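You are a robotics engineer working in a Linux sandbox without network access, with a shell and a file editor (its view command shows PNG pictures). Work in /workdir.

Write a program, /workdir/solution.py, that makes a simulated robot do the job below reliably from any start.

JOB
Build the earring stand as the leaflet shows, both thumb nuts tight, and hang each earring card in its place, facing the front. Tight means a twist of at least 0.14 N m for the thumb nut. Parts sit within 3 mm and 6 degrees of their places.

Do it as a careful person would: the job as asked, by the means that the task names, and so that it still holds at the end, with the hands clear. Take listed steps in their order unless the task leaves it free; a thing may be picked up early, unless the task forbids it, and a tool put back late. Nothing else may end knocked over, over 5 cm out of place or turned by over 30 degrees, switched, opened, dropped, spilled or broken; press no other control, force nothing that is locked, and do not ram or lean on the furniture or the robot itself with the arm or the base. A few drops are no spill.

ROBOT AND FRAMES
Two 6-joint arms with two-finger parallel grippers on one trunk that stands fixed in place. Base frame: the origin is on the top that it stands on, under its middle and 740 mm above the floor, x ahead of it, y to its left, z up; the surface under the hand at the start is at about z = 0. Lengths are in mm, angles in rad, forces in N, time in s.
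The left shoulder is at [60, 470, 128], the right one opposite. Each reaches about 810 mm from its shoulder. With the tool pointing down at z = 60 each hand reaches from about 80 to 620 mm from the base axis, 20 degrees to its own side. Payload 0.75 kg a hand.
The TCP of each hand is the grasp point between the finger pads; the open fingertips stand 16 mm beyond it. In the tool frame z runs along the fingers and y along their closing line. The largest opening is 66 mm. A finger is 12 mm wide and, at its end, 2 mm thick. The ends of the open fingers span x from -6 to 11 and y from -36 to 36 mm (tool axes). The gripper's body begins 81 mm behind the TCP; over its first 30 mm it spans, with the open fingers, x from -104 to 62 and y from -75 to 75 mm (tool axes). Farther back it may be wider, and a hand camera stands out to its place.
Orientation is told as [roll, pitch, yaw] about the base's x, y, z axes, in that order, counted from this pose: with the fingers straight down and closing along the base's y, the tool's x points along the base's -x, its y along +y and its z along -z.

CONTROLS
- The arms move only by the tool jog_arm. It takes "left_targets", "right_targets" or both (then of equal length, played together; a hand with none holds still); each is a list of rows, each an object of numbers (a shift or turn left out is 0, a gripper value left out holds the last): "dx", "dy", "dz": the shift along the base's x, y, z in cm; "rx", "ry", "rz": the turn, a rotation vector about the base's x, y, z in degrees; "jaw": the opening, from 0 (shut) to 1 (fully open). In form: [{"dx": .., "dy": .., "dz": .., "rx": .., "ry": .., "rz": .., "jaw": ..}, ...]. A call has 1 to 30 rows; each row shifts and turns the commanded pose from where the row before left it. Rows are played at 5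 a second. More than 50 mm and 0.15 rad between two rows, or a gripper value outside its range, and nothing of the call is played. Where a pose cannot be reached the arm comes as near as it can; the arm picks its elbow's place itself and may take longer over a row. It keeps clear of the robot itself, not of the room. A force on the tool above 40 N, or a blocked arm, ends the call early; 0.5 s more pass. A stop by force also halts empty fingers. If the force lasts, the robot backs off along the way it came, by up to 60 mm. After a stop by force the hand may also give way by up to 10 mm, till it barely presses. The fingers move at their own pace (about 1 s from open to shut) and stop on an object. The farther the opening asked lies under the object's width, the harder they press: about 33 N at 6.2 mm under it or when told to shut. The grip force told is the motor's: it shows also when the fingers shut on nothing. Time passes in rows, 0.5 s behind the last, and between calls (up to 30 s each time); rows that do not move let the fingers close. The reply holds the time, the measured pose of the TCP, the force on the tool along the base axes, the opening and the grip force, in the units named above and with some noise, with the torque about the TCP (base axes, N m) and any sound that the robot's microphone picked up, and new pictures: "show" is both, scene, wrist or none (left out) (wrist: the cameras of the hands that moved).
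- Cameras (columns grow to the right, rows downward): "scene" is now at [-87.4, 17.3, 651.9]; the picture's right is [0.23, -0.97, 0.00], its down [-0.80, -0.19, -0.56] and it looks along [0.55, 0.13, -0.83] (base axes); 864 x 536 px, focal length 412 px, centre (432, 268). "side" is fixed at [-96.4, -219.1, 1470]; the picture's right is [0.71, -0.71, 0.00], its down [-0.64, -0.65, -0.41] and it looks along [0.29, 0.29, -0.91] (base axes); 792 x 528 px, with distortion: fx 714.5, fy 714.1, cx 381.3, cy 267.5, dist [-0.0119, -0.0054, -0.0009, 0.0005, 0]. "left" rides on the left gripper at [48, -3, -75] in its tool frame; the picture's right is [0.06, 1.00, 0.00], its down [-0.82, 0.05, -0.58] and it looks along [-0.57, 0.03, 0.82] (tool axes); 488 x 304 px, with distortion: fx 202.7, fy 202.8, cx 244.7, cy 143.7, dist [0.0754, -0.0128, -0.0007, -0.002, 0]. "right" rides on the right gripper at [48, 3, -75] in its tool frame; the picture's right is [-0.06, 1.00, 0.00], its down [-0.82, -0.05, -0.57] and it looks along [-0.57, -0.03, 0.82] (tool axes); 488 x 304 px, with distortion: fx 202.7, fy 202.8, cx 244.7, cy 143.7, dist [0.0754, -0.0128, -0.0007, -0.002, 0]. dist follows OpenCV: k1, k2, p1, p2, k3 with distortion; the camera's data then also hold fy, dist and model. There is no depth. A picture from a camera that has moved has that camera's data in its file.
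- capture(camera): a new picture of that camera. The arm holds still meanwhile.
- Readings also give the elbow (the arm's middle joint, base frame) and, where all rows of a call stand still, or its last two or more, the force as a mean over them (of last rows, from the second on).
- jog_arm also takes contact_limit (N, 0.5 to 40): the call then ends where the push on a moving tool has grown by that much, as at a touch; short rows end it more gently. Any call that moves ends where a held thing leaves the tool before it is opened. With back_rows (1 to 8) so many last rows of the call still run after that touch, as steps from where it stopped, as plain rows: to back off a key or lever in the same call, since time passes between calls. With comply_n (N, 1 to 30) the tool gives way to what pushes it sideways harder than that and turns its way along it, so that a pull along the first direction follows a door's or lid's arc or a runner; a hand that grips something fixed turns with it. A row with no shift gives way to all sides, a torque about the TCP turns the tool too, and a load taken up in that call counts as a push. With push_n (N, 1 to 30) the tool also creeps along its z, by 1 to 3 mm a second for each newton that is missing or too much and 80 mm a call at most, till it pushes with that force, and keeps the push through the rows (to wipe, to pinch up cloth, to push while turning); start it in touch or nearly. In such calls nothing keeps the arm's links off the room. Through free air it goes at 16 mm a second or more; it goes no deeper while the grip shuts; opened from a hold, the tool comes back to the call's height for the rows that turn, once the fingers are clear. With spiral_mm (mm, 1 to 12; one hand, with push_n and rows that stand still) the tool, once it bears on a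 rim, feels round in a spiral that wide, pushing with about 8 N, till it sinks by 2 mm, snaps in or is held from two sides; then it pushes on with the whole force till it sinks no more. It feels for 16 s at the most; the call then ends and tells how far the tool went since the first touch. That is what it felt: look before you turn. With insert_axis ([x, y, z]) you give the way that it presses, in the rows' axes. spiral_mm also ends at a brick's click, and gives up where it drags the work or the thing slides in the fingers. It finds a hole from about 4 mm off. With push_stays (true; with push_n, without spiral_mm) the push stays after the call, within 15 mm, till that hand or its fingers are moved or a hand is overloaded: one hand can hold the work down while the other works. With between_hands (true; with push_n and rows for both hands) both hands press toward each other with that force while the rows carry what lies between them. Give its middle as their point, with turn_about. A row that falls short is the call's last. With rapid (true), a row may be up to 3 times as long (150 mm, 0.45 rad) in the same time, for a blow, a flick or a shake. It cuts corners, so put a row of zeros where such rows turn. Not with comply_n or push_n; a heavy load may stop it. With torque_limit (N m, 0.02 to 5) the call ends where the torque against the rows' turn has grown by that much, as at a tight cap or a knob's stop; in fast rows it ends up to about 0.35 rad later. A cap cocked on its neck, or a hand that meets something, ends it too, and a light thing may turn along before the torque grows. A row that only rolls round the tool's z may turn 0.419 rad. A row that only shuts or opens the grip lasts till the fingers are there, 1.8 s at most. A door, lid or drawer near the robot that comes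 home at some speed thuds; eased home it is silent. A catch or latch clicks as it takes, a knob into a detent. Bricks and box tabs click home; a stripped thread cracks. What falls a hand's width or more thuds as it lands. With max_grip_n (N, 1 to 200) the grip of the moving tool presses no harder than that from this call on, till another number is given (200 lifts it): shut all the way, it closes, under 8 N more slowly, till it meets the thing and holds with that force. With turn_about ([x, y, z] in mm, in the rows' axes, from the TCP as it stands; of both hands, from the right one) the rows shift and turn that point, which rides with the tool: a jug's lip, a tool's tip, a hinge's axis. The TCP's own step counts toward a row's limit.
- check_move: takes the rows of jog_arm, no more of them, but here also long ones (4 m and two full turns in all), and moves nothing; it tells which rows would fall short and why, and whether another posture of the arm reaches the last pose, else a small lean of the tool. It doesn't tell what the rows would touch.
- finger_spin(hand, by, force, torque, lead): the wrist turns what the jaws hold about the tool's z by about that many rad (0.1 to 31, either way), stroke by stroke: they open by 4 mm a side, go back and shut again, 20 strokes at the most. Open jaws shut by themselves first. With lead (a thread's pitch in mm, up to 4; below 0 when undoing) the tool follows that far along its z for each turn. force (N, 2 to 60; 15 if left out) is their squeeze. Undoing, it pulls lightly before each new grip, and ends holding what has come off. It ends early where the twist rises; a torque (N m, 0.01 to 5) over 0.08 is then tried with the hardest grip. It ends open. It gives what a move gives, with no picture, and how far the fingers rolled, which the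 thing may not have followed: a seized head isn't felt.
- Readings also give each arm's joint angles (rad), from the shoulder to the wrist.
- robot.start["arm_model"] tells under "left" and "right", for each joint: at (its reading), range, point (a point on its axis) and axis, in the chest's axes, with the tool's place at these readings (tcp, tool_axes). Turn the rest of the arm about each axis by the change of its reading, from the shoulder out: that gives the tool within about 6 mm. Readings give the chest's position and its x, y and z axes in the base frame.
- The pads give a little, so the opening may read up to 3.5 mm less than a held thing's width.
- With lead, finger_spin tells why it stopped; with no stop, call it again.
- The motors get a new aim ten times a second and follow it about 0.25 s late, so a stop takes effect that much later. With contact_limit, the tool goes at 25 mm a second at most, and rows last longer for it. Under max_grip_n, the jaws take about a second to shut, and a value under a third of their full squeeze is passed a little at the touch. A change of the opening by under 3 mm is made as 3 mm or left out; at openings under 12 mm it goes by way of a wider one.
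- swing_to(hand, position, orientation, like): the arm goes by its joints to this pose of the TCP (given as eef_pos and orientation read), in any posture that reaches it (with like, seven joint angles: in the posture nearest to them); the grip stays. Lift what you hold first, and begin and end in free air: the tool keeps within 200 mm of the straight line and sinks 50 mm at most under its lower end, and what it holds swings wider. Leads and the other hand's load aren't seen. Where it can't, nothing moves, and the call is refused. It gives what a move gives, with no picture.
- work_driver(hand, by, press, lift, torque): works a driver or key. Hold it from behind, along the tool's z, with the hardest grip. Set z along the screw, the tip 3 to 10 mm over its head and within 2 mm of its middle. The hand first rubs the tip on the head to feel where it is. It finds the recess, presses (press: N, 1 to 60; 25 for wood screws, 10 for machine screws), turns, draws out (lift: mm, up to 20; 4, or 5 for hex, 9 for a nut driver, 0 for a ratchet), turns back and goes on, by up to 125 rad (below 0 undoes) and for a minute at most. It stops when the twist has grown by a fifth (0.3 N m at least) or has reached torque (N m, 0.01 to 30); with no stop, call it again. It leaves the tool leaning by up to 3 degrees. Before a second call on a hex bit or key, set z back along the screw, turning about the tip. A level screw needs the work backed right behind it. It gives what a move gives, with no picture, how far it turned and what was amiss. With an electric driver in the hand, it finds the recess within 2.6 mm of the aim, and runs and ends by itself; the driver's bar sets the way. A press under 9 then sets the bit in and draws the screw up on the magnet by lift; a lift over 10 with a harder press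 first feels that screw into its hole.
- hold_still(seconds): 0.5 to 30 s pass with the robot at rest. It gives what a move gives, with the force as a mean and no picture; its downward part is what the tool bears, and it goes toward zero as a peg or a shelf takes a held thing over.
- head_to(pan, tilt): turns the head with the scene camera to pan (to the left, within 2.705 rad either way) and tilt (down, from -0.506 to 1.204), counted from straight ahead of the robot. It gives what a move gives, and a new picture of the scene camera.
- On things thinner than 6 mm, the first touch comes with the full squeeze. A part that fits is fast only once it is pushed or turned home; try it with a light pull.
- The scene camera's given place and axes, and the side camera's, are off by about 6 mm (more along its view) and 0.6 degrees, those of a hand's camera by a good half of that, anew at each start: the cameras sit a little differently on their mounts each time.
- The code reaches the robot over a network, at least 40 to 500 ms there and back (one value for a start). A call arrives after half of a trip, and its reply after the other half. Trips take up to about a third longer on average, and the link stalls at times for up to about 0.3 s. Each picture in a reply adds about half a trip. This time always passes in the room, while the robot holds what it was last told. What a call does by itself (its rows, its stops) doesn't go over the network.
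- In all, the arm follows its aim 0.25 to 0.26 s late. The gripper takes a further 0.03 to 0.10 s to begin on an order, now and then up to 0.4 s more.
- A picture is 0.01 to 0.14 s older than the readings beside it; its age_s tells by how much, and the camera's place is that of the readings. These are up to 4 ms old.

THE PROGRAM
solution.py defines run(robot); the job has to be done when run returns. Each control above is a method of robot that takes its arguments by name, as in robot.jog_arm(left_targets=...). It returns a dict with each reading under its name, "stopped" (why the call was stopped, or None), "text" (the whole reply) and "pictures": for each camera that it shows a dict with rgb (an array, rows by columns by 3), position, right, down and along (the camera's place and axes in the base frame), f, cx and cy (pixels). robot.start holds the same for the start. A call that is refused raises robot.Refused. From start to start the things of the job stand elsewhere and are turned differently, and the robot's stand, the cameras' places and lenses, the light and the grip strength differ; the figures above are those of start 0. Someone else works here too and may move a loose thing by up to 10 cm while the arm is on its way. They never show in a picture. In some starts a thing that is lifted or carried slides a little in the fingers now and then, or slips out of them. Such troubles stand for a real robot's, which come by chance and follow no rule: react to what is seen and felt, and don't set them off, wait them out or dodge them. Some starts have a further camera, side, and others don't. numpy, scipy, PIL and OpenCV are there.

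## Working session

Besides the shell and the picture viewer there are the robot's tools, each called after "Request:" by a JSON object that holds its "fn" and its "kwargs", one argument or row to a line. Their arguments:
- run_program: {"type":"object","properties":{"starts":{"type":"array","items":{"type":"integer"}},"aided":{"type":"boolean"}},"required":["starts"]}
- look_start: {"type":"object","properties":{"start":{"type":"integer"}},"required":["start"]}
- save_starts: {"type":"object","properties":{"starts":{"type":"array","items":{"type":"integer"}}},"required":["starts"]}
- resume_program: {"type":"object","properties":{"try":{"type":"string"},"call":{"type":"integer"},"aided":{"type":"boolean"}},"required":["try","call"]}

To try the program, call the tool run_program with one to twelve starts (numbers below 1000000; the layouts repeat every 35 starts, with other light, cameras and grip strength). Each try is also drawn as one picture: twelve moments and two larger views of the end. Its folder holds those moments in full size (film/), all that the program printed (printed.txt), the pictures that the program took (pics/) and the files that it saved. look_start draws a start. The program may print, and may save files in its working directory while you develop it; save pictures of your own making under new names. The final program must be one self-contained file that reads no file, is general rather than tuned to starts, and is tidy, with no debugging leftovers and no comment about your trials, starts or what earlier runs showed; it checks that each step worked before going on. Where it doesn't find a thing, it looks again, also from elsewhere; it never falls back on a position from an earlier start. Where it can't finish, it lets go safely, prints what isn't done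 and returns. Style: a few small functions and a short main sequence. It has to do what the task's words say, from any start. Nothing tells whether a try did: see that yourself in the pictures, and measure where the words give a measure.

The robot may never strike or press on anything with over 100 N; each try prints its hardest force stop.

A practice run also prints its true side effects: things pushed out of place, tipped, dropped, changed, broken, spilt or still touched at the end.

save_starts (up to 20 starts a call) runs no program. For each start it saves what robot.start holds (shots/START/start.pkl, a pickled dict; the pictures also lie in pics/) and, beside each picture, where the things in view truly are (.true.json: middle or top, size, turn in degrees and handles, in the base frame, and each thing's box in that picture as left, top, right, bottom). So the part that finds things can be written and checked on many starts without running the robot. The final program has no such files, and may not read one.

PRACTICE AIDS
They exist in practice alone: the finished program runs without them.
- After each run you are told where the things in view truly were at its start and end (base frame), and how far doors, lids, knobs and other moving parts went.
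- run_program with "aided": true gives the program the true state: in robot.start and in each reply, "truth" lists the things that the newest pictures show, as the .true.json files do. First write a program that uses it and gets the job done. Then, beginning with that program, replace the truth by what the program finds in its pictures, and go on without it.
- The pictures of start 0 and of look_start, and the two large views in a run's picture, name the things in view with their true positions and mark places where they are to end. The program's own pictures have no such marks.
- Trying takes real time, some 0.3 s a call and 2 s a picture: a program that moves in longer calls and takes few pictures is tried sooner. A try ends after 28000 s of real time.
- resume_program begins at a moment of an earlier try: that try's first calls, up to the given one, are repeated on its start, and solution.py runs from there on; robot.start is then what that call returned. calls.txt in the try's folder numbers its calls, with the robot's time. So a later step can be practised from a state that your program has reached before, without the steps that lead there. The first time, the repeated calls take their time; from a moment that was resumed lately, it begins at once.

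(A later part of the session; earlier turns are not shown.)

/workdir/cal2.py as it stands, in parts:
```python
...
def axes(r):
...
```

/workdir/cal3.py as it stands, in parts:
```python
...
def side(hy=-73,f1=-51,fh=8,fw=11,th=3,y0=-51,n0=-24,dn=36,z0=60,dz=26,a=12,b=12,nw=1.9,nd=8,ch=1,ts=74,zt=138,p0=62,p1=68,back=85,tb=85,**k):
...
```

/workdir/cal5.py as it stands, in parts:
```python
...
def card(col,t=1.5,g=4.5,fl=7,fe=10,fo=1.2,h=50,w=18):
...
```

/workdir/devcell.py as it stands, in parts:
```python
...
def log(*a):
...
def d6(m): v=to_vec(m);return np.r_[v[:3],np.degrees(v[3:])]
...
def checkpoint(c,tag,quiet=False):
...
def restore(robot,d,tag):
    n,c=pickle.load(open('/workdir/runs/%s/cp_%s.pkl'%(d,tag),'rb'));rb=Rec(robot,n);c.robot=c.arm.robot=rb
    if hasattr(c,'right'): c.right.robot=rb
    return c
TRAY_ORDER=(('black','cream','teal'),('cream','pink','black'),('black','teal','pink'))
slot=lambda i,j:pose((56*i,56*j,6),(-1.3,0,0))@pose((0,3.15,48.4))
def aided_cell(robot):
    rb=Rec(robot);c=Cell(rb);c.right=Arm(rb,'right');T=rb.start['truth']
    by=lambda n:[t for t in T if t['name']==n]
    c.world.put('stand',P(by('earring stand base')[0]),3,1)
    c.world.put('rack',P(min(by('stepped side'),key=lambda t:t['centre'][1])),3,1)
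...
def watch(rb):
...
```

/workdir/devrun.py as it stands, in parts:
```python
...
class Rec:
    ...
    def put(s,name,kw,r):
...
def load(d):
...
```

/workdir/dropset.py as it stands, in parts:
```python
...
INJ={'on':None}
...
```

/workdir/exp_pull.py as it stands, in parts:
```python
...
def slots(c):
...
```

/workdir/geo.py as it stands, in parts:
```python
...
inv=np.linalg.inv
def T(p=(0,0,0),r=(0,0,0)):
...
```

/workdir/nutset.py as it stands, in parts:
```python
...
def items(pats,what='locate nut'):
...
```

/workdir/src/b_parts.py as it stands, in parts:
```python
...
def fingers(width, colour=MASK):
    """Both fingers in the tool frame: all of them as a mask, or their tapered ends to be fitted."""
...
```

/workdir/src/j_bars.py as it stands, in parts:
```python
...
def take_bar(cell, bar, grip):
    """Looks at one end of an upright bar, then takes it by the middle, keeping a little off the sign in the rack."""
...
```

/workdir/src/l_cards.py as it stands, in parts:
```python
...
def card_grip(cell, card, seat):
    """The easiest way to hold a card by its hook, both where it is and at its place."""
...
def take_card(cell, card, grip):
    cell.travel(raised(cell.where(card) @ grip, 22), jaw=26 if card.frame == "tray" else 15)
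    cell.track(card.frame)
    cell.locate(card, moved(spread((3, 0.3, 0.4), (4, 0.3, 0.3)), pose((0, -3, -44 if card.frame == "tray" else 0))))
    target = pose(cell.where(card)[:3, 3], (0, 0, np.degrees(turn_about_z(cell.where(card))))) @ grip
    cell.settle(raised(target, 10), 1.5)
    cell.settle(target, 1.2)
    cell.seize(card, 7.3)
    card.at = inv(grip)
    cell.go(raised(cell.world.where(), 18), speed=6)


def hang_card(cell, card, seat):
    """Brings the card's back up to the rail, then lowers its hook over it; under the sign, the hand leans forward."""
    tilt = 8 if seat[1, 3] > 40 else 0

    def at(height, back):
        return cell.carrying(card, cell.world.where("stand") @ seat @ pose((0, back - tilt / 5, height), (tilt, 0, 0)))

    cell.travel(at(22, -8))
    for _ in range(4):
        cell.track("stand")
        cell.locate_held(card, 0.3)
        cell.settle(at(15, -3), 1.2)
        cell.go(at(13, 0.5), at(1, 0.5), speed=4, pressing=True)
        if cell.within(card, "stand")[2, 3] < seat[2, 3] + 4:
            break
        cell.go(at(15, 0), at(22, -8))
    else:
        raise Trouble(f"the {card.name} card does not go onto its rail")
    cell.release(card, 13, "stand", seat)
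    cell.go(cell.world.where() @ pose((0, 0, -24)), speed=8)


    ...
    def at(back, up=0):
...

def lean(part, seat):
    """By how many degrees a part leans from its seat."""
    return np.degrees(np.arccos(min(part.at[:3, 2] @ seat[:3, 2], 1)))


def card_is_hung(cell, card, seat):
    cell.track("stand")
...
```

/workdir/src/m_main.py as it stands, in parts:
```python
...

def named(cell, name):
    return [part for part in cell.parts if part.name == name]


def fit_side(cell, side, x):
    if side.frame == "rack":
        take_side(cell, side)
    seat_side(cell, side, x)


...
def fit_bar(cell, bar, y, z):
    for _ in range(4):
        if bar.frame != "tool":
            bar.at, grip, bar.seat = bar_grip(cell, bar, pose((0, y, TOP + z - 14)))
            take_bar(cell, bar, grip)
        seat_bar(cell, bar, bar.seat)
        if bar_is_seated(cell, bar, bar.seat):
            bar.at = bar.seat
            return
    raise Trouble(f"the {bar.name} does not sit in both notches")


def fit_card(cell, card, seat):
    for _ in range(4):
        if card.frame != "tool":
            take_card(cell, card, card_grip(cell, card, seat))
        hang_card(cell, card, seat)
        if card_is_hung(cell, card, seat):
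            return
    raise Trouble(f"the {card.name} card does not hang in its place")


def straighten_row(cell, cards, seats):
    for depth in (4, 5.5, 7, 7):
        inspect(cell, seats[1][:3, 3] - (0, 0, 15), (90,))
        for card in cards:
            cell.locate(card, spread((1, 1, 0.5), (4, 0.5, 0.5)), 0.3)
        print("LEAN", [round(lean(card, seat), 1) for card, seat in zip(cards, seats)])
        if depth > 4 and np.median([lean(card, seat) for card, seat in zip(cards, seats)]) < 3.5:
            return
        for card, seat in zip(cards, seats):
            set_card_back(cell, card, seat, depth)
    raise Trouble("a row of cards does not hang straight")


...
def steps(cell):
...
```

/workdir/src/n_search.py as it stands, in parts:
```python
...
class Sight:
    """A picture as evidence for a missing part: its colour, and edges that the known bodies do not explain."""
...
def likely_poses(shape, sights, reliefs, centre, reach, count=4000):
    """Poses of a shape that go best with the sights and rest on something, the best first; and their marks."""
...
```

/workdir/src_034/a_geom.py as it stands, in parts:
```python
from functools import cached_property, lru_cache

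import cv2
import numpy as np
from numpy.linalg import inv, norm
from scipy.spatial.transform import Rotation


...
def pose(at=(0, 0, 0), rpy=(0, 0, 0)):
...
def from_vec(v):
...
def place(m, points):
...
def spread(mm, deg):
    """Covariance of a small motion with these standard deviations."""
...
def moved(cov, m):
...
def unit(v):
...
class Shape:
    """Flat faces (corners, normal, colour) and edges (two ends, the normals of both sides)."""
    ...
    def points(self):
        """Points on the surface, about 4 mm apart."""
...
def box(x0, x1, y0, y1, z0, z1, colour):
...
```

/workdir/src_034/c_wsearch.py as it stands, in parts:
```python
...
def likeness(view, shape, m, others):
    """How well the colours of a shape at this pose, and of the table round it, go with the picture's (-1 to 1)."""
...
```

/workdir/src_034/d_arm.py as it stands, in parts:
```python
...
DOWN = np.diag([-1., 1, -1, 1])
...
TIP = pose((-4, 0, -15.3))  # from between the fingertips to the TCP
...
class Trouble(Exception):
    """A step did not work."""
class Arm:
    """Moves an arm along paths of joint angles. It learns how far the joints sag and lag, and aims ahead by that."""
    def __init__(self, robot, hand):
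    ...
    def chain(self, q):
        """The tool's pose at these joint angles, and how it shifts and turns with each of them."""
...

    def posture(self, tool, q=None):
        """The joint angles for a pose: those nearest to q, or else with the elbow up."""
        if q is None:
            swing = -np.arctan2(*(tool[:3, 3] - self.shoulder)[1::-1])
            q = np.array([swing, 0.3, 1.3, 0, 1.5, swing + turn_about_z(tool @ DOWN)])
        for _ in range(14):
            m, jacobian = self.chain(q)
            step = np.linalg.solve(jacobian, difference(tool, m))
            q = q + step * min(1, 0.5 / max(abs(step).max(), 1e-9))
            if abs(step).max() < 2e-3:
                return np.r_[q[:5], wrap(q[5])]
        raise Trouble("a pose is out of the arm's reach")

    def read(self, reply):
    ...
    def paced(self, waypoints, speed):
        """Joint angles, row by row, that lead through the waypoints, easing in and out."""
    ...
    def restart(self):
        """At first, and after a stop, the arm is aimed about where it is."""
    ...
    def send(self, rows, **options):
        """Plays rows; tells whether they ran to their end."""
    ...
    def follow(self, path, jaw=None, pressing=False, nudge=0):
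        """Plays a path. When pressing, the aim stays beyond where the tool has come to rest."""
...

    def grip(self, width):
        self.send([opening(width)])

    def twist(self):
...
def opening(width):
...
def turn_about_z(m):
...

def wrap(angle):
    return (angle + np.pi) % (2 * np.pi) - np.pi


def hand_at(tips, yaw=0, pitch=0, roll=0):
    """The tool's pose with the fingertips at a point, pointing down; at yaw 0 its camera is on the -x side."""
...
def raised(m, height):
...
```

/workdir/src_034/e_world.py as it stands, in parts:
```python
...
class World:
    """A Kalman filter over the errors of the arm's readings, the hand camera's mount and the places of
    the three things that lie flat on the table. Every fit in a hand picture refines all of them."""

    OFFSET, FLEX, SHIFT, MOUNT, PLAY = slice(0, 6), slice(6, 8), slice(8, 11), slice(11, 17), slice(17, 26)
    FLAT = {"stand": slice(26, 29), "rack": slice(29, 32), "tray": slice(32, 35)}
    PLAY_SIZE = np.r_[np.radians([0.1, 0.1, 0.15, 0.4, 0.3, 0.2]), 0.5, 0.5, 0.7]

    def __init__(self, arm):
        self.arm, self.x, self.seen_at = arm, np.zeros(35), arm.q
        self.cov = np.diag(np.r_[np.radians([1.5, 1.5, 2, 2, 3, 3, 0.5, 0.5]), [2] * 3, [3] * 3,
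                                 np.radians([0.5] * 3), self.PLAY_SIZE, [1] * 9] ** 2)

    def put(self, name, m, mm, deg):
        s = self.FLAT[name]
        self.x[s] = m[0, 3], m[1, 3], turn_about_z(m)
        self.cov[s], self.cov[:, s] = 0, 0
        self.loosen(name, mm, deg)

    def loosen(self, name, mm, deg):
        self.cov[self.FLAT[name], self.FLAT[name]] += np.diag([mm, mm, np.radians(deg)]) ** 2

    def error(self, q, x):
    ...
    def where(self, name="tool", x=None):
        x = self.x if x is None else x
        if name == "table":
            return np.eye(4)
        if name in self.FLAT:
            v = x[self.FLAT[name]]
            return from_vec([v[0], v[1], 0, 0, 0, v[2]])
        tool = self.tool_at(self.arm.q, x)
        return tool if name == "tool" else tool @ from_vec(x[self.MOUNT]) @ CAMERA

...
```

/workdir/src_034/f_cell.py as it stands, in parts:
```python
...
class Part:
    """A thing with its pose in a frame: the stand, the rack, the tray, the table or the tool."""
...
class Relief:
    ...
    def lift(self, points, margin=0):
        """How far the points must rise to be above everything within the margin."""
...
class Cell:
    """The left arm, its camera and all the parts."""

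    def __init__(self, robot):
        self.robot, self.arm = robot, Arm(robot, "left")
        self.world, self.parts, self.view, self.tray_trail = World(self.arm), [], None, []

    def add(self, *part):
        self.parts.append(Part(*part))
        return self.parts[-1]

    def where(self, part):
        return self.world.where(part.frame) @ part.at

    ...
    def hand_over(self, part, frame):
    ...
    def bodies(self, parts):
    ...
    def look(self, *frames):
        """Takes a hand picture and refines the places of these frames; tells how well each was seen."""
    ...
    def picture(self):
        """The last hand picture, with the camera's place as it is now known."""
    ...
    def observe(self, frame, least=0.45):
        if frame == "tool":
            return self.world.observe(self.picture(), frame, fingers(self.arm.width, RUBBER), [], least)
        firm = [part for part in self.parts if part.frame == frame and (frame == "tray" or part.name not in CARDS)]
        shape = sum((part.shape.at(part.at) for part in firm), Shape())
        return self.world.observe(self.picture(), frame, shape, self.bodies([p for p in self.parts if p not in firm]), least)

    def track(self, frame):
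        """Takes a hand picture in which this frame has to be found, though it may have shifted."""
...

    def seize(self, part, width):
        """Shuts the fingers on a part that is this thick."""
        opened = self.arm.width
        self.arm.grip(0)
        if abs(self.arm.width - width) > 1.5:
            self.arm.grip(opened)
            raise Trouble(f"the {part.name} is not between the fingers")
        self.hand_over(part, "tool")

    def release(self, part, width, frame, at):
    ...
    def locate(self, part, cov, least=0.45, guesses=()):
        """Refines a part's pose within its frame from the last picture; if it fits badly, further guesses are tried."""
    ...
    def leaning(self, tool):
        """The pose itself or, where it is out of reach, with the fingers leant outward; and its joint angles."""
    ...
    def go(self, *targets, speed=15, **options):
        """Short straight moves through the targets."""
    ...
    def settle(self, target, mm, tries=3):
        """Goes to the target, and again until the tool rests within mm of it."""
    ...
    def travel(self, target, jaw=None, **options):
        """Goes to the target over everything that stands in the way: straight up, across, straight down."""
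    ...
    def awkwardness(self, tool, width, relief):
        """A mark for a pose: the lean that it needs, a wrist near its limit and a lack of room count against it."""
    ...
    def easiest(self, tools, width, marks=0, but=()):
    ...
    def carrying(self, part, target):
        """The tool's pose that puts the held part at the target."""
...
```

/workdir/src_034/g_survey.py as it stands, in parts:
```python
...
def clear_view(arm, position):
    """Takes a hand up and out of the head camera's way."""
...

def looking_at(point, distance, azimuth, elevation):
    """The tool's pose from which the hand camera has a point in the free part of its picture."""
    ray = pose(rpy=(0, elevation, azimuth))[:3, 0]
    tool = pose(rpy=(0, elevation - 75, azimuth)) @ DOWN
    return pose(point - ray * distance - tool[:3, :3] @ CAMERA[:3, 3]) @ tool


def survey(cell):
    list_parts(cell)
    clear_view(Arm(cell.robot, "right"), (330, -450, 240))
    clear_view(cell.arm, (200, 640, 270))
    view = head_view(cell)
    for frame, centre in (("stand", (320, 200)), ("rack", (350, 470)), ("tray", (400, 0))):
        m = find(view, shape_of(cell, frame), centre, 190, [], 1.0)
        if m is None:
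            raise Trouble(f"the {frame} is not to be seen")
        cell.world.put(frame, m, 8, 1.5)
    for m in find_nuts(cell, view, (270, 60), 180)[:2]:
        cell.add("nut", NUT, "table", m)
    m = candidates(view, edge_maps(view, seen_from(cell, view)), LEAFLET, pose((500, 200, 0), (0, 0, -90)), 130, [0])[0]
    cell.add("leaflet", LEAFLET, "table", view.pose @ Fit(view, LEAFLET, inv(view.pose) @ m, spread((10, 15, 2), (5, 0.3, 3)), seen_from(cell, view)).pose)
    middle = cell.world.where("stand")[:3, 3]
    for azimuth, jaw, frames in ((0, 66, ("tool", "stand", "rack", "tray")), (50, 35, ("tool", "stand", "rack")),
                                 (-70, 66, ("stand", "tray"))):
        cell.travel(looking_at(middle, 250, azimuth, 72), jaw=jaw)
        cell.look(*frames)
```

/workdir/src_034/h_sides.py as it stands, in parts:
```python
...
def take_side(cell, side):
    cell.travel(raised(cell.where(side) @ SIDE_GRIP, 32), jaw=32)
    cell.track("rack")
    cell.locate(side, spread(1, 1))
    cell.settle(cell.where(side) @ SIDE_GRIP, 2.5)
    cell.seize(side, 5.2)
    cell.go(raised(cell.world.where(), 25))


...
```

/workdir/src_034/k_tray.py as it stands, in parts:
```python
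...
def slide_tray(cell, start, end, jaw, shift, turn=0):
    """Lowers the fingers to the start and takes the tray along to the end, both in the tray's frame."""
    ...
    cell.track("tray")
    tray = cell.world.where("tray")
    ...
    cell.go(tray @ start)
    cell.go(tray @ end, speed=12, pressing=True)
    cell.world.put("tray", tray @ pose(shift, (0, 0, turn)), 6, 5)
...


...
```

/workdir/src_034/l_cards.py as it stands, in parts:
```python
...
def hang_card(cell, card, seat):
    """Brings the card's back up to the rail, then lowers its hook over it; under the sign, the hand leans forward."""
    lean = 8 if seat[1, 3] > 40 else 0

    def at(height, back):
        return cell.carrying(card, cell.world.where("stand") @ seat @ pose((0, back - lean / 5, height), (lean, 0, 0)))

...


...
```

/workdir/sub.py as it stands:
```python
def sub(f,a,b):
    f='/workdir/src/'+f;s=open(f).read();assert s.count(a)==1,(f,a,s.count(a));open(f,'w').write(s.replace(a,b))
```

```bash
cd /workdir; sleep 200; sort -k2,2 -s far.txt | awk '{$3="";$4="";print}' | sed 's/  */ /g'
```

```text
34:19@161 black err 7 sc 0.86 tilt 79 80 | good 0 0.86
34:19@206 black err 7 sc 0.50 tilt 95 102 | good 0 0.50
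34:22@224 black err 8 sc 0.70 tilt 78 80 | good 0 0.70
34:23@159 black err 4 sc 0.69 tilt 84 85 | good 0 0.69
34:27@164 black err 136 sc 0.38 tilt 136 2 | good 11 0.28
34:27@208 black err 9 sc 0.38 tilt 94 80 | good 0 0.38
34:27@318 black err 13 sc 0.41 tilt 3 4 | good 1 0.39
34:18@206 cream err 29 sc 0.13 tilt 136 80 | good None 0.13
34:19@180 cream err 5 sc 0.68 tilt 123 124 | good 0 0.68
34:26@198 cream err 27 sc 0.24 tilt 45 4 | good None 0.24
34:16@33 nut err 0 sc 0.74 tilt 49 None | good 0 0.74
34:16@53 nut err 0 sc 1.49 tilt 20 None | good 0 1.49
34:17@45 nut err 0 sc 1.46 tilt 10 None | good 0 1.46
34:17@65 nut err 0 sc 1.31 tilt 7 None | good 0 1.31
34:18@51 nut err 0 sc 1.11 tilt 10 None | good 0 1.11
34:19@49 nut err 0 sc 0.91 tilt 34 None | good 0 0.91
34:20@34 nut err 0 sc 1.12 tilt 7 None | good 0 1.12
34:21@45 nut err 0 sc 1.30 tilt 14 None | good 0 1.30
34:20@56 nut err 0 sc 1.40 tilt 6 None | good 0 1.40
34:21@66 nut err 0 sc 1.30 tilt 6 None | good 0 1.30
34:22@57 nut err 0 sc 1.20 tilt 6 None | good 0 1.20
34:23@47 nut err 0 sc 1.18 tilt 29 None | good 0 1.18
34:24@31 nut err 0 sc 0.59 tilt 16 None | good 0 0.59
34:24@52 nut err 0 sc 1.23 tilt 7 None | good 0 1.23
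34:25@47 nut err 0 sc 1.35 tilt 12 None | good 0 1.35
34:25@68 nut err 0 sc 1.65 tilt 27 None | good 0 1.65
34:26@46 nut err 0 sc 0.79 tilt 70 None | good 0 0.79
34:27@53 nut err 0 sc 1.55 tilt 13 None | good 0 1.55
34:18@330 pink err 1 sc 0.82 tilt 96 80 | good 0 0.82
34:22@314 pink err 9 sc 0.61 tilt 77 106 | good 0 0.61
34:26@240 pink err 14 sc 0.81 tilt 97 80 | good None 0.81
34:27@344 pink err 8 sc 0.77 tilt 100 80 | good 0 0.77
34:17@86 rail err 14 sc 0.40 tilt 66 0 | good 3 0.39
34:17@115 rail err 8 sc 0.39 tilt 61 4 | good 0 0.39
34:17@143 rail err 87 sc 0.31 tilt 55 90 | good None 0.31
34:18@73 rail err 3 sc 0.77 tilt 97 90 | good 0 0.77
34:21@88 rail err 5 sc 0.40 tilt 15 0 | good 0 0.40
34:21@116 rail err 2 sc 0.37 tilt 0 0 | good 0 0.37
34:21@144 rail err 6 sc 0.48 tilt 20 0 | good 0 0.48
34:22@103 rail err 10 sc 0.32 tilt 68 0 | good 0 0.32
34:25@90 rail err 8 sc 0.41 tilt 1 0 | good 0 0.41
34:25@118 rail err 8 sc 0.43 tilt 64 63 | good 0 0.43
34:25@146 rail err 7 sc 0.58 tilt 91 90 | good 0 0.58
34:26@107 rail err 14 sc 0.29 tilt 2 0 | good 2 0.28
32:12@29 side err 11 sc 0.12 tilt 38 30 | good 0 0.12
34:16@71 side err 3 sc 0.42 tilt 92 92 | good 0 0.42
34:24@70 side err 4 sc 0.25 tilt 88 89 | good 0 0.25
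34:17@171 sign err 289 sc 0.26 tilt 60 0 | good None 0.26
34:18@141 sign err 3 sc 0.64 tilt 90 90 | good 0 0.64
34:21@172 sign err 1 sc 0.40 tilt 90 90 | good 0 0.40
34:22@155 sign err 8 sc 0.39 tilt 70 74 | good 0 0.39
34:25@174 sign err 8 sc 0.44 tilt 73 76 | good 0 0.44
34:26@135 sign err 190 sc 0.25 tilt 84 0 | good None 0.25
32:7@296 teal err 555 sc 0.14 tilt 41 85 | good None 0.14
34:18@255 teal err 3 sc 0.33 tilt 178 180 | good 0 0.33
34:19@225 teal err 7 sc 0.33 tilt 12 4 | good 0 0.33
34:19@267 teal err 5 sc 1.00 tilt 84 85 | good 0 1.00
34:22@253 teal err 6 sc 0.31 tilt 13 4 | good 0 0.31
34:26@172 teal err 18 sc 0.30 tilt 127 85 | good None 0.30
34:27@228 teal err 12 sc 0.29 tilt 96 80 | good 0 0.29
```

```bash
cd /workdir; cp -r src src_036
python3 - <<'E'
from sub import sub
sub('e_world.py','''    the three things that lie flat on the table. Every fit in a hand picture refines all of them."""''','''    the frames that hold the parts. Every fit in a hand picture refines all of them."""''')
sub('e_world.py','''    FLAT = {"stand": slice(26, 29), "rack": slice(29, 32), "tray": slice(32, 35)}
''','''    FLAT = ("stand", "rack", "tray")  # these lie on the table; the right hand and a stray part may be turned any way
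    FRAMES = {name: slice(26 + 6 * k, 32 + 6 * k) for k, name in enumerate(FLAT + ("vise", "stray"))}
''')
sub('e_world.py','''        self.arm, self.x, self.seen_at = arm, np.zeros(35), arm.q
''','''        self.arm, self.x, self.seen_at, self.origins = arm, np.zeros(56), arm.q, {}
''')
sub('e_world.py',"self.PLAY_SIZE, [1] * 9] ** 2)","self.PLAY_SIZE, [0] * 30] ** 2)")
sub('e_world.py','''        s = self.FLAT[name]
        self.x[s] = m[0, 3], m[1, 3], turn_about_z(m)
        self.cov[s], self.cov[:, s] = 0, 0
''','''        s = self.FRAMES[name]
        self.origins[name] = raised(upright(m), -m[2, 3]) if name in self.FLAT else m
        self.x[s], self.cov[s], self.cov[:, s] = 0, 0, 0
''')
sub('e_world.py','''        self.cov[self.FLAT[name], self.FLAT[name]] += np.diag([mm, mm, np.radians(deg)]) ** 2
''','''        s = self.FRAMES[name]
        self.cov[s, s] += spread((mm, mm, 0), (0, 0, deg)) if name in self.FLAT else spread(mm, deg)
''')
sub('e_world.py','''        if name in self.FLAT:
            v = x[self.FLAT[name]]
            return from_vec([v[0], v[1], 0, 0, 0, v[2]])
''','''        if name in self.FRAMES:
            return self.origins[name] @ from_vec(x[self.FRAMES[name]])
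''')
sub('d_arm.py','''def wrap(angle):''','''def upright(m):
    return pose(m[:3, 3], (0, 0, np.degrees(turn_about_z(m))))


def tilt(m):
    """By how many degrees a pose's z axis leans."""
    return np.degrees(np.arccos(np.clip(m[2, 2], -1, 1)))


def wrap(angle):''')
sub('f_cell.py','''(frame == "tray" or part.name not in CARDS)]''','''(frame != "stand" or part.name not in CARDS)]''')
sub('l_cards.py','''    target = pose(cell.where(card)[:3, 3], (0, 0, np.degrees(turn_about_z(cell.where(card))))) @ grip
''','''    target = upright(cell.where(card)) @ grip
''')
sub('l_cards.py','''    tilt = 8 if seat[1, 3] > 40 else 0
''','''    lean = 8 if seat[1, 3] > 40 else 0
''')
sub('l_cards.py',"pose((0, back - tilt / 5, height), (tilt, 0, 0))","pose((0, back - lean / 5, height), (lean, 0, 0))")
sub('l_cards.py','''def lean(part, seat):
    """By how many degrees a part leans from its seat."""
    return np.degrees(np.arccos(min(part.at[:3, 2] @ seat[:3, 2], 1)))


''','')
sub('m_main.py','''        print("LEAN", [round(lean(card, seat), 1) for card, seat in zip(cards, seats)])
        if depth > 4 and np.median([lean(card, seat) for card, seat in zip(cards, seats)]) < 3.5:''','''        if depth > 4 and np.median([tilt(card.at) for card in cards]) < 3.5:''')
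sub('g_survey.py','''def looking_at(point, distance, azimuth, elevation):
    """The tool's pose from which the hand camera has a point in the free part of its picture."""
    ray = pose(rpy=(0, elevation, azimuth))[:3, 0]
    tool = pose(rpy=(0, elevation - 75, azimuth)) @ DOWN''','''def looking_at(point, distance, azimuth, elevation, aside=15):
    """The tool's pose from which the hand camera sees a point, so many degrees aside from the fingers' direction."""
    ray = pose(rpy=(0, elevation, azimuth))[:3, 0]
    tool = pose(rpy=(0, elevation + aside - 90, azimuth)) @ DOWN''')
sub('k_tray.py',"speed=12, pressing=True","speed=28, pressing=True")
sub('devcell.py','''    n,c=pickle.load(open('/workdir/runs/%s/cp_%s.pkl'%(d,tag),'rb'));rb=Rec(robot,n);c.robot=c.arm.robot=rb
''','''    n,c=pickle.load(open('/workdir/runs/%s/cp_%s.pkl'%(d,tag),'rb'));rb=Rec(robot,n);c.robot=c.arm.robot=rb
    W=c.world
    if len(W.x)==35:
        k=np.r_[:26,26,27,31,32,33,37,38,39,43];x,cov=np.zeros(56),np.zeros((56,56));W.origins={}
        for j,f in enumerate(W.FLAT):
            v=W.x[26+3*j:29+3*j];W.origins[f]=from_vec([v[0],v[1],0,0,0,v[2]]);T=np.eye(35);T[26+3*j:28+3*j,26+3*j:28+3*j]=W.origins[f][:2,:2].T;W.cov=T@W.cov@T.T
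        x[:26]=W.x[:26];cov[np.ix_(k,k)]=W.cov;W.x,W.cov=x,cov
    if not hasattr(c,'right'): c.right=Arm.__new__(Arm);rb.start={**rb.start,'arm_model':pickle.load(open('/workdir/runs/%s/rec.pkl'%d,'rb'))[2]['arm_model']};Arm.__init__(c.right,rb,'right')
''')
E
grep -n "tilt" src/*.py | head -20; python3 - <<'E'
from dev import *
import pickle
s=pickle.load(open('/workdir/shots/0/start.pkl','rb'))
class R: start=s
a=Arm(R,'right');l=Arm(R,'left')
V=np.array([200,10,235.]);az=np.degrees(np.arctan2(480,140))
m=pose(V,(0,0,az))@hand_at((0,0,0),0,-90)
print(m.round(2))
q=a.posture(m,np.array([-1.2,.3,1.3,0,0.05,0]));print(np.degrees(q))
for az2 in (az-25,az+20):
  m=pose(V,(0,0,az2))@hand_at((0,0,0),0,-90);print(np.degrees(a.posture(m,np.array([-1.2,.3,1.3,0.3,0.3,0]))))
print(np.degrees(a.posture(pose((330,-450,240))@DOWN)))
E
```

```text
src/d_arm.py:163:def tilt(m):
src/g_survey.py:31:    reply = cell.robot.head_to(pan=pan, tilt=0.98)
src/m_main.py:48:        if depth > 4 and np.median([tilt(card.at) for card in cards]) < 3.5:
src/n_search.py:95:    tilts = rng.normal(size=(count, 3)) * rng.choice([0.03, 0.15, 0.45], (count, 1))
src/n_search.py:96:    return Rotation.from_rotvec(tilts) * Rotation.from_euler("z", rng.uniform(0, 2 * np.pi, (count, 1))) * lying
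[[ -0.    -0.96   0.28 195.72]
 [ -0.     0.28   0.96  -4.69]
 [ -1.     0.    -0.   239.  ]
 [  0.     0.     0.     1.  ]]Traceback (most recent call last):
  File "<stdin>", line 62, in <module>
  File "/workdir/sub.py", line 2, in sub
    f='/workdir/src/'+f;s=open(f).read();assert s.count(a)==1,(f,a,s.count(a));open(f,'w').write(s.replace(a,b))
                          ~~~~^^^
FileNotFoundError: [Errno 2] No such file or directory: '/workdir/src/devcell.py'
Traceback (most recent call last):
  File "<stdin>", line 9, in <module>
  File "/workdir/src/d_arm.py", line 54, in posture
    raise Trouble("a pose is out of the arm's reach")
dev.Trouble: a pose is out of the arm's reach
```

```bash
cd /workdir; python3 - <<'E'
s=open('devcell.py').read()
a='''    n,c=pickle.load(open('/workdir/runs/%s/cp_%s.pkl'%(d,tag),'rb'));rb=Rec(robot,n);c.robot=c.arm.robot=rb
'''
b=a+'''    W=c.world
    if len(W.x)==35:
        k=np.r_[:26,26,27,31,32,33,37,38,39,43];x,cov=np.zeros(56),np.zeros((56,56));W.origins={}
        for j,f in enumerate(W.FLAT):
            v=W.x[26+3*j:29+3*j];W.origins[f]=from_vec([v[0],v[1],0,0,0,v[2]]);T=np.eye(35);T[26+3*j:28+3*j,26+3*j:28+3*j]=W.origins[f][:2,:2].T;W.cov=T@W.cov@T.T
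        x[:26]=W.x[:26];cov[np.ix_(k,k)]=W.cov;W.x,W.cov=x,cov
    if not hasattr(c,'right'):
        rb.start={**pickle.load(open('/workdir/runs/%s/rec.pkl'%d,'rb'))[2],**rb.start};c.right=Arm(rb,'right')
'''
assert a in s;open('devcell.py','w').write(s.replace(a,b))
E
python3 - <<'E'
from dev import *
import json
tops={}
for f in glob.glob('/workdir/shots/*/pics/*side.true.json')+glob.glob('/workdir/shots/*/pics/*scene.true.json'):
    T=json.load(open(f));T=T if isinstance(T,list) else T.get('things',T)
    for t in T:
        if 'centre' in t: tops.setdefault(t['name'],[]).append(t['centre']+[t['foot_top_z'][1] if 'foot_top_z' in t else 0])
for k,v in tops.items(): v=np.array(v);print(k,v.min(0),v.max(0))
s=pickle.load(open('/workdir/shots/0/start.pkl','rb'))
class R: start=s
a=Arm(R,'right')
for V in ((200,10,235.),(230,20,235),(230,20,250),(240,0,235)):
  az=np.degrees(np.arctan2(V[1]+470,V[0]-60));m=pose(V,(0,0,az))@hand_at((0,0,0),0,-90)
  print(V,np.degrees(a.posture(m,np.array([-np.radians(az),0,1,0,-0.6,0]))).round())
print(np.degrees(a.posture(pose((330,-450,240))@DOWN)).round())
E
```

```text
earring stand base [190. 148.  18.  35.] [423. 253.  18.  35.]
stepped side [278. 424.  84. 162.] [424. 568.  84. 162.]
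card rail [263. 311.  32.  42.] [416. 467.  32.  42.]
stall sign [269. 388.  45.  68.] [411. 493.  45.  68.]
earring card [ 319. -111.   31.   56.] [500. 123.  31.  56.]Traceback (most recent call last):
  File "<stdin>", line 14, in <module>
  File "/workdir/src/d_arm.py", line 54, in posture
    raise Trouble("a pose is out of the arm's reach")
dev.Trouble: a pose is out of the arm's reach
```

View /workdir/start0/pics/000_side.png

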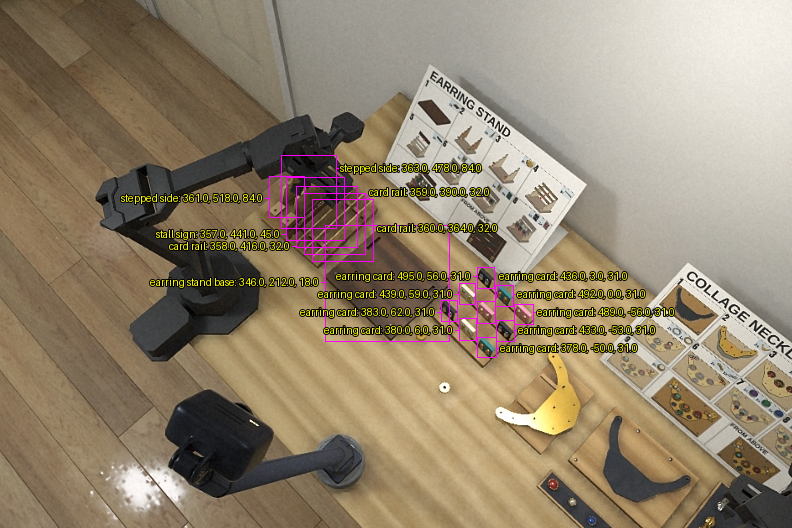

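```bash
cd /workdir; python3 - <<'E'
from sub import sub
sub('d_arm.py','''            swing = -np.arctan2(*(tool[:3, 3] - self.shoulder)[1::-1])
            q = np.array([swing, 0.3, 1.3, 0, 1.5, swing + turn_about_z(tool @ DOWN)])''','''            swing = self.bearing(tool[:3, 3])
            q = np.array([swing, 0.3, 1.3, 0, 1.5, swing - turn_about_z(tool @ DOWN)])
            q[[0, 5]] *= self.axes[0, 2]''')
sub('d_arm.py','''    def posture(self, tool, q=None):''','''    def bearing(self, point):
        return np.arctan2(*(point - self.shoulder)[1::-1])

    def posture(self, tool, q=None):''')
E
python3 - <<'E'
from dev import *
s=pickle.load(open('/workdir/shots/0/start.pkl','rb'))
class R: start=s
a=Arm(R,'right');l=Arm(R,'left')
print(l.axes.round(2).tolist(),l.zero)
for V in ((200,10,235.),(230,20,235),(230,20,250),(240,0,235)):
  az=np.degrees(np.arctan2(V[1]+470,V[0]-60));m=pose(V,(0,0,az))@hand_at((0,0,0),0,-90)
  print(V,np.degrees(a.posture(m,np.array([np.radians(az),0,1,0,-0.6,0]))).round())
for arm,p in ((a,(330,-450,240)),(l,(300,300,100))):
  for yaw in (0,60): print(np.degrees(arm.posture(pose(p,(0,0,yaw))@DOWN)).round())
E
```

```text
[[0.0, 0.0, -1.0], [0.43, 0.9, 0.0], [0.43, 0.9, 0.0], [-0.89, 0.42, -0.18], [0.43, 0.9, 0.0], [0.02, -0.01, 1.0]] [ 0.44 -0.26  1.65 -0.    1.77  0.44]
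(200, 10, 235.0) [ 74.  -1. 131.  -0. -39.  -0.]
(230, 20, 235) [ 71.   2. 127.  -0. -38.  -0.]
(230, 20, 250) [ 71.  -0. 126.  -0. -35.  -0.]
(240, 0, 235) [ 69.  -1. 130.  -0. -39.  -0.]
[  4. -17. 105.   0.  91.   4.]
[  4. -17. 105.  -0.  91. -56.]
[ 35.  -6. 123.   0.  64.  35.]
[ 35.  -6. 123.   0.  64.  95.]
```

```bash
cd /workdir; git mv 2>/dev/null; mv src/m_main.py src/p_main.py; mv src/n_search.py src/m_search.py; python3 - <<'E'
from sub import sub
sub('a_geom.py','''from scipy.spatial.transform import Rotation
''','''from scipy.spatial import KDTree
from scipy.spatial.transform import Rotation
''')
sub('d_arm.py','''    def grip(self, width):
        self.send([opening(width)])
''','''    def swing(self, tool, like):
        """Goes by the joints to a pose, in a posture like the given one."""
        turns = Rotation.from_matrix((tool @ DOWN)[:3, :3]).as_euler("xyz")
        self.read(self.robot.swing_to(hand=self.hand, position=tool[:3, 3].tolist(), orientation=turns.tolist(),
                                      like=np.insert(self.posture(tool, like), 2, 0).tolist()))
        self.restart()

    def grip(self, width, force=200):
        self.send([opening(width)], max_grip_n=force)
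''')
sub('f_cell.py','''    """The left arm, its camera and all the parts."""

    def __init__(self, robot):
        self.robot, self.arm = robot, Arm(robot, "left")
''','''    """The left arm, which does the work, its camera, the right arm and all the parts."""

    def __init__(self, robot):
        self.robot, self.arm, self.right = robot, Arm(robot, "left"), Arm(robot, "right")
''')
sub('f_cell.py','''    def seize(self, part, width):
        """Shuts the fingers on a part that is this thick."""
        opened = self.arm.width
        self.arm.grip(0)
''','''    def seize(self, part, width, force=200):
        """Shuts the fingers on a part that is this thick; if the right hand holds it, that lets go."""
        opened = self.arm.width
        self.arm.grip(0, force)
''')
sub('f_cell.py','''        self.hand_over(part, "tool")
''','''        if self.right.width < 10:
            self.right.grip(40)
        part.was = self.where(part)
        self.hand_over(part, "tool")
''')
sub('g_survey.py','clear_view(Arm(cell.robot, "right"), (330, -450, 240))','clear_view(cell.right, (330, -450, 240))')
E
cat > src/n_vise.py <<'E'
# ---------------------------------------------------------------- standing a fallen part up again
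# The left hand picks it up as it lies. The right hand, held level like a vise, takes it over and rolls it upright.

LEVEL = hand_at((0, 0, 0), 0, -90)
VISE = pose((230, 20, 240), (0, 0, 71)) @ LEVEL
WRIST = Shape((PALM + box(-30, 30, -40, 40, -81, -32, MASK) + box(-60, 60, -75, 75, -260, -90, MASK)).faces)
HOLDS = {  # where a part can be picked up: a point, the axis along which the fingers shut, and the width there
    "rail": [((x, 0, 10), axis, width) for x in (0, -25, 25, -50, 50) for axis, width in ((2, 20), (1, 3))],
    "sign": [((x, 0, 23), axis, width) for x in (0, -25, 25, -50, 50) for axis, width in ((2, 46), (1, 3))],
    "side": [((0, 63.5, 102), 1, 47), ((0, 44, -5), 1, 40), ((0, 77.5, 128), 1, 19),
             *[((0, y, z), 0, 6) for y, z in ((55, 95), (20, 65), (-20, 35), (35, 15))]],
    **dict.fromkeys(CARDS, [((0, -1.5, -4), 0, 36), ((0, 0, -3), 1, 7.9), ((0, -3.15, -42), 1, 1.6)])}
CLAMPS = {  # where the vise can take it
    "rail": [pose((-84, 0, 12)) @ LEVEL, HALF_TURN @ pose((-84, 0, 12)) @ LEVEL],
    "sign": [pose((-84, 0, 23)) @ LEVEL, HALF_TURN @ pose((-84, 0, 23)) @ LEVEL],
    "side": [pose((0, 72, 45), (0, 0, -90)) @ LEVEL],
    **dict.fromkeys(CARDS, [pose((0, -3.15, z), (0, 0, yaw)) @ pose((-8, 0, 0)) @ LEVEL
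                            for z in (-41, -21) for yaw in (0, 180)])}


def hand_points(width):
    return np.r_[fingers(width).points, PALM.points]


def holds(cell, part, steepest):
    """The tool's poses, in the part's frame, that hold it with the fingers about downward; and the widths."""
    for point, axis, width in HOLDS[part.name]:
        closing = [pose(rpy=(0, 0, -90)), np.eye(4), pose(rpy=(90, 0, 0))][axis]
        for turn, yaw in product(range(0, 360, 15), (0, 180)):
            hold = pose(point) @ closing @ pose(rpy=(0, turn, 0)) @ hand_at((0, 0, 0), yaw)
            x, y, z = place(inv(hold), part.shape.points).T
            in_the_way = (z < -55) & (abs(x) < 110) | (z < 14) & (abs(x - 2) < 11 - 0.37 * z) & (abs(y) > width / 2 + 1.5)
            if tilt(cell.where(part) @ hold @ DOWN) < steepest and not in_the_way.any():
                yield hold, width


def picking_mark(cell, part, hold, width, relief):
    tool, lever = cell.where(part) @ hold, place(inv(hold @ inv(TIP)), part.shape.points.mean(0))
    blocked = relief.lift(place(tool, hand_points(width + 12)))
    return cell.awkwardness(tool, width + 12, relief) + 5 * max(blocked + 1, 0) + tilt(tool @ DOWN) / 2 + norm(lever[:2]) / 5


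def passing(part, hold, width):
    """How the vise best takes a part that is held so: a mark, the clamp and the vise's roll."""
    left, rolls, ways = KDTree(place(hold, hand_points(width + 12))), range(-170, 171, 5), []
    for k, clamp in enumerate(CLAMPS[part.name]):
        gap = left.query(place(clamp, hand_points(24)[::3]), distance_upper_bound=16)[0].min()
        leans = [tilt(VISE @ pose(rpy=(0, 0, roll)) @ inv(clamp) @ hold @ DOWN) for roll in rolls]
        ways.append((5 * max(16 - gap, 0) + min(leans) / 2 + k / 10, clamp, rolls[np.argmin(leans)]))
    return min(ways, key=lambda way: way[0])


def pick_up(cell, part, hold, width):
    """Takes a stray part with the fingertips down on whatever it lies on; a card's edges are held gently."""
    def at(back):
        return cell.where(part) @ hold @ pose((0, 0, -back))

    cell.travel(at(35), jaw=width + 12)
    cell.track("stray")
    cell.settle(at(14), 1.2)
    cell.go(at(-4), speed=5, pressing=True)
    cell.seize(part, width - 0.7, 8 if part.name in CARDS and width > 20 else 200)
    cell.go(raised(cell.world.where(), 30), speed=8)


def note_vise(cell):
    vise, right = cell.named("vise")[0], cell.right
    vise.shape, vise.at = fingers(right.width, RUBBER) + WRIST, inv(VISE) @ right.chain(right.q)[0]
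    return vise


def bring_vise(cell, roll):
    right = cell.right
    right.grip(30)
    right.swing(VISE @ pose(rpy=(0, 0, np.copysign(90, roll))), np.array([1.2, 0, 2.2, 0, -0.6, np.copysign(1.6, roll)]))
    right.send(right.roll(np.radians(roll), 8))
    return note_vise(cell)


def park_vise(cell):
    right = cell.right
    if right.q[4] < 0:
        right.grip(40)
        right.follow(right.paced([right.posture(right.chain(right.q)[0] @ pose((0, 0, -45)), right.q)], 15))
        right.swing(pose((330, -450, 240)) @ DOWN, None)
        note_vise(cell)


def look_from_sides(cell, point, frame, distance):
    """Finds the vise, or the part in it, from two sides."""
    for azimuths in ((-30, -45, -60), (-160, -145, -130)):
        views = [looking_at(point, distance, azimuth, elevation, 20) for azimuth in azimuths for elevation in (35, 45)]
        cell.travel(cell.easiest(views, 66, [0, 2, 1, 3, 2, 4]), jaw=66)
        cell.track(frame)


def find_vise(cell, roll):
    """Sees where the right hand's fingers truly are when it is held out."""
    cell.travel(pose((300, 300, 300)) @ DOWN)
    bring_vise(cell, roll)
    cell.world.put("vise", VISE, 9, 3)
    look_from_sides(cell, VISE[:3, 3], "vise", 190)
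    cell.travel(pose((300, 300, 300)) @ DOWN)
    park_vise(cell)


def pass_to_vise(cell, part):
    """Puts the held part into the vise, which rolls it upright."""
    width, right = cell.arm.width, cell.right
    _, clamp, roll = passing(part, inv(part.at), width)

    def at(out, vise):
        return cell.carrying(part, cell.world.where("vise") @ vise @ pose((0, 0, out)) @ inv(clamp))

    cell.travel(at(70, pose(rpy=(0, 0, roll))))
    cell.look()
    cell.locate(part, moved(spread((2, 1, 2), (1.5, 3, 1.5)), inv(part.at) @ inv(TIP)), 0.4)
    vise = bring_vise(cell, roll)
    cell.settle(at(25, vise.at), 2)
    cell.settle(at(0, vise.at), 1.5)
    right.grip(0)
    if not 0.5 < right.width < 9:
        right.grip(30)
        cell.go(at(70, vise.at))
        raise Trouble(f"the right hand does not get hold of the {part.name}")
    cell.release(part, width + 14, "stray", np.eye(4))
    cell.world.put("stray", cell.world.where("vise") @ inv(clamp), 3, 4)
    cell.go(cell.world.where() @ pose((0, 0, -40)))
    cell.travel(pose((330, 300, 330)) @ DOWN, jaw=66)
    right.send(right.roll(0, 5))
    cell.world.put("stray", cell.where(note_vise(cell)) @ inv(clamp), 3, 4)
    look_from_sides(cell, middle(cell, part), "stray", 230 if part.name == "side" else 190)


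def middle(cell, part):
    return place(cell.where(part), (part.shape.points.min(0) + part.shape.points.max(0)) / 2)


def stand_up(cell, part):
    relief = cell.relief([part])
    ways = [(picking_mark(cell, part, hold, width, relief), hold, width) for hold, width in holds(cell, part, 50)]
    ways = [(mark + passing(part, *way)[0], *way) for mark, *way in sorted(ways, key=lambda way: way[0])[:25]]
    if not ways:
        raise Trouble(f"the {part.name} lies so that it cannot be gripped")
    mark, hold, width = min(ways, key=lambda way: way[0])
    print("HOLD", round(mark), width, d6(hold).round(), passing(part, hold, width)[::2])
    find_vise(cell, passing(part, hold, width)[2])
    pick_up(cell, part, hold, width)
    pass_to_vise(cell, part)
E
cat >> src/m_search.py <<'E'



def sights_of(cell, part, point, distance, count):
    """Looks at a point from as many sides as the hand can get to."""
    relief, tools, sights = cell.relief(), [], []
    for azimuth in np.arange(count) * 360 / count + distance:
        ways = [looking_at(point, distance, azimuth + aside, up, 24) for up in (58, 68) for aside in (0, -20, 20)]
        marks = np.array([cell.awkwardness(way, 66, relief) for way in ways]) + (0, 1, 1, 2, 3, 3)
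        tools += [ways[marks.argmin()]] * bool(marks.min() < 20)
    for tool in sorted(tools, key=lambda tool: cell.leaning(tool)[1][5]):
        cell.travel(tool, jaw=66)
        cell.look(*World.FLAT)
        others = cell.bodies([other for other in cell.parts if other is not part])
        sights.append(Sight(cell.picture(), others, part.shape.faces[0][2]))
    return sights


def refined(shape, m, sights):
    """Fits a shape to the sights one after the other; tells how well its edges and colours match, and its pose."""
    cov, scores, weights = spread(3, 4), [0], [10]
    for sight in sights:
        fit = Fit(sight.view, shape, inv(sight.view.pose) @ m, cov, sight.bodies)
        if fit.share > 0.35:
            m, cov = sight.view.pose @ fit.pose, fit.cov + spread(1.2, 0.7)
        scores.append(fit.share + likeness(sight.view, shape, fit.pose, sight.bodies))
        weights.append(fit.count)
    return np.average(scores, weights=weights), m


def search(cell, part, centre):
    """Finds a fallen part: from afar round the centre, then from near by."""
    reliefs = [cell.relief([p for p in cell.parts if p.name not in ("base", "rack", "tray")]), cell.relief([part])]
    far = sights_of(cell, part, np.r_[centre[:2], 20], 320, 6)
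    poses, marks = likely_poses(part.shape, far, reliefs, centre, 180)
    part.frame, part.at = "table", poses[0].astype(float)
    near = sights_of(cell, part, middle(cell, part), 200, 4)
    poses, marks2 = likely_poses(part.shape, far + near, reliefs, middle(cell, part), 24, 12000)
    found = [refined(part.shape, m.astype(float), near) for m in poses[:8]]
    score, m = max(found, key=lambda item: item[0])
    print("SEARCH", len(far), len(near), marks[0].round(2), marks2[0].round(2), [round(s, 2) for s, _ in found], tilt(m).round())
    DUMP(cell, part, far, near, centre, m)
    cell.world.put("stray", m, 2, 2)
    part.frame, part.at = "stray", np.eye(4)
E
python3 - <<'E'
from sub import sub
sub('a_geom.py','''from functools import cached_property, lru_cache
''','''from functools import cached_property, lru_cache
from itertools import product
''')
sub('f_cell.py','''    def where(self, part):''','''    def named(self, name):
        return [part for part in self.parts if part.name == name]

    def where(self, part):''')
s=open('src/p_main.py').read()
import re
s=s.replace('''def named(cell, name):
    return [part for part in cell.parts if part.name == name]


''','')
s=re.sub(r'named\(cell, ',r'cell.named(',s)
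s=s.replace('''    if side.frame == "rack":
        take_side(cell, side)
''','''    if side.frame != "tool":
        take_side(cell, side)
        park_vise(cell)
''').replace('''            take_bar(cell, bar, grip)
''','''            take_bar(cell, bar, grip)
            park_vise(cell)
''').replace('''            take_card(cell, card, card_grip(cell, card, seat))
''','''            take_card(cell, card, card_grip(cell, card, seat))
            park_vise(cell)
''')
open('src/p_main.py','w').write(s)
sub('h_sides.py','cell.track("rack")','cell.track(side.frame)')
E
cat > exp_vise.py <<'E'
"dev: injected drop at the given step, then recovery"
from devcell import *
import devcell,traceback
from dropset import INJ
def dump(c,part,far,near,centre,m):
    T=c.robot.last.get('truth') or []
    V=lambda S:[(s.view.rgb,s.view.valid,s.view.focal,s.view.centre,s.view.pose) for s in S]
    pickle.dump(dict(name=part.name,far=V(far),near=V(near),centre=centre,m=m,was=part.was,truth=T,tool=inv(c.world.where('camera'))@c.world.where(),parts=[(p.name,p.frame,c.where(p)) for p in c.parts if p is not part]),open('search_%d.pkl'%c.robot.n,'wb'))
    p=middle(c,part);t=min(T,key=lambda t:norm(p-t['centre'])) if T else None
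    log('TRUE',t and (t['name'],(p-t['centre']).round(),t['tilt']))
dev.DUMP=dump
def main(robot,plan):
    dev.print=lambda *a:log(*a);dev.d6=d6
    s=int(os.getcwd().split('start')[-1]);ks,drop,share=plan[s];out=[]
    try:
        c=Cell(watch(Rec(robot)));survey(c);c.world.put('vise',VISE,0,0);c.add('vise',WRIST,'vise');note_vise(c);S=steps(c)
        for k in ks:
            step=S[k];part=step[1] if len(step)>1 else None;log(c.robot.n,'STEP',k);checkpoint(c,k,quiet=True)
            INJ['on']=share if k in drop else None
            try: step[0](c,*step[1:])
            except Trouble as e:
                log(c.robot.n,'TROUBLE',e)
                if part.frame!='tool' or c.arm.width>1: raise
                stop=c.world.where()[:3,3];start=part.was[:3,3];part.frame,part.at='table',pose((0,0,-300))
                c.go(raised(c.world.where(),20));search(c,part,stop+unit(start-stop)*min(norm(start-stop),110))
                checkpoint(c,'found%d'%k,quiet=True);log(c.robot.n,'FOUND')
                if tilt(c.where(part))>15: stand_up(c,part)
                checkpoint(c,'up%d'%k,quiet=True);log(c.robot.n,'UP')
                step[0](c,*step[1:]);out.append('recovered %d'%k)
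    except Exception as e: log(traceback.format_exc());out.append('CRASH %r'%e)
    print(out)
E
python3 - <<'E'
s=open('/workdir/devrun.py').read()
s=s.replace("        import cv2\n        r=dict(r);","        import cv2\n        s.last=r;r=dict(r);")
open('/workdir/devrun.py','w').write(s)
E
./sol.sh ",{16:([0],[0],.6),18:([0,1,4],[4],.6),21:([0,1,7],[7],.6),19:([0,1,6,8,9],[9],.5)}" exp_vise; python3 - <<'E'
from dev import *
class C:
    def where(s,p): return p.at
for name,sh,m in (('rail',RAIL,pose((300,200,1.5),(90,0,20))),('side',SIDE,pose((300,200,5),(0,90,20))),('pink',CARDS['pink'],pose((300,200,4),(-80,0,20)))):
    p=Part(name,sh,'table',m);t0=time.time();H=list(holds(C(),p,50));print(name,len(H),time.time()-t0)
    for h,w in H:
        if tilt(m@h@DOWN)<11: a=passing(p,h,w);print((h@inv(TIP))[:3,3].round(),w,round(a[0],1),a[2])
E
```

```text
rail 58 0.0434422492980957
[ 0.  0. 10.] 20 0.0 90
[ 0.  0. 10.] 20 0.0 90
[-25.   0.  10.] 20 0.0 90
[-25.   0.  10.] 20 0.0 90
[25.  0. 10.] 20 0.0 90
[25.  0. 10.] 20 0.0 90
[-50.   0.  10.] 20 0.0 90
[-50.   0.  10.] 20 0.0 90
[50.  0. 10.] 20 0.0 90
[50.  0. 10.] 20 0.0 90
side 4 0.034004926681518555
pink 12 0.015355825424194336
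[ 0. -2. -4.] 36 10.8 -75
[ 0. -2. -4.] 36 0.0 -75
[ 0. -2. -4.] 36 50.9 90
[ 0. -1. -4.] 36 34.1 -90
```

```bash
cd /workdir; python3 - <<'E'
from sub import sub
sub('n_vise.py','''[((0, 63.5, 102), 1, 47), ((0, 44, -5), 1, 40), ((0, 77.5, 128), 1, 19),''','''[((0, 44, -7.5), 1, 40), ((0, 77, 132), 1, 21),''')
sub('n_vise.py','''            x, y, z = place(inv(hold), part.shape.points).T
            in_the_way = (z < -55) & (abs(x) < 110) | (z < 14) & (abs(x - 2) < 11 - 0.37 * z) & (abs(y) > width / 2 + 1.5)
''','''            x, y, z = place(TIP @ inv(hold), part.shape.points).T
            in_the_way = (z < -70) & (abs(x) < 110) | (z < 0) & (abs(x) < 5 - 0.3 * z) & (abs(y) > width / 2 + 1.5)
''')
sub('n_vise.py',"place(inv(hold @ inv(TIP)), part","place(TIP @ inv(hold), part")
E
python3 - <<'E'
from dev import *
class C:
    def where(s,p): return p.at
for name,sh,m in (('side',SIDE,pose((300,200,5),(0,90,20))),):
    p=Part(name,sh,'table',m);t0=time.time();H=list(holds(C(),p,50));print(name,len(H),time.time()-t0,sh.points.mean(0))
    for h,w in H:
        if tilt(m@h@DOWN)<11: a=passing(p,h,w);print((h@inv(TIP))[:3,3].round(),w,round(a[0],1),a[2])
E
```

```text
side 16 0.02947521209716797 [ 0.    3.27 45.04]
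[  0.  77. 132.] 21 0.0 -90
[  0.  77. 132.] 21 0.0 -90
```

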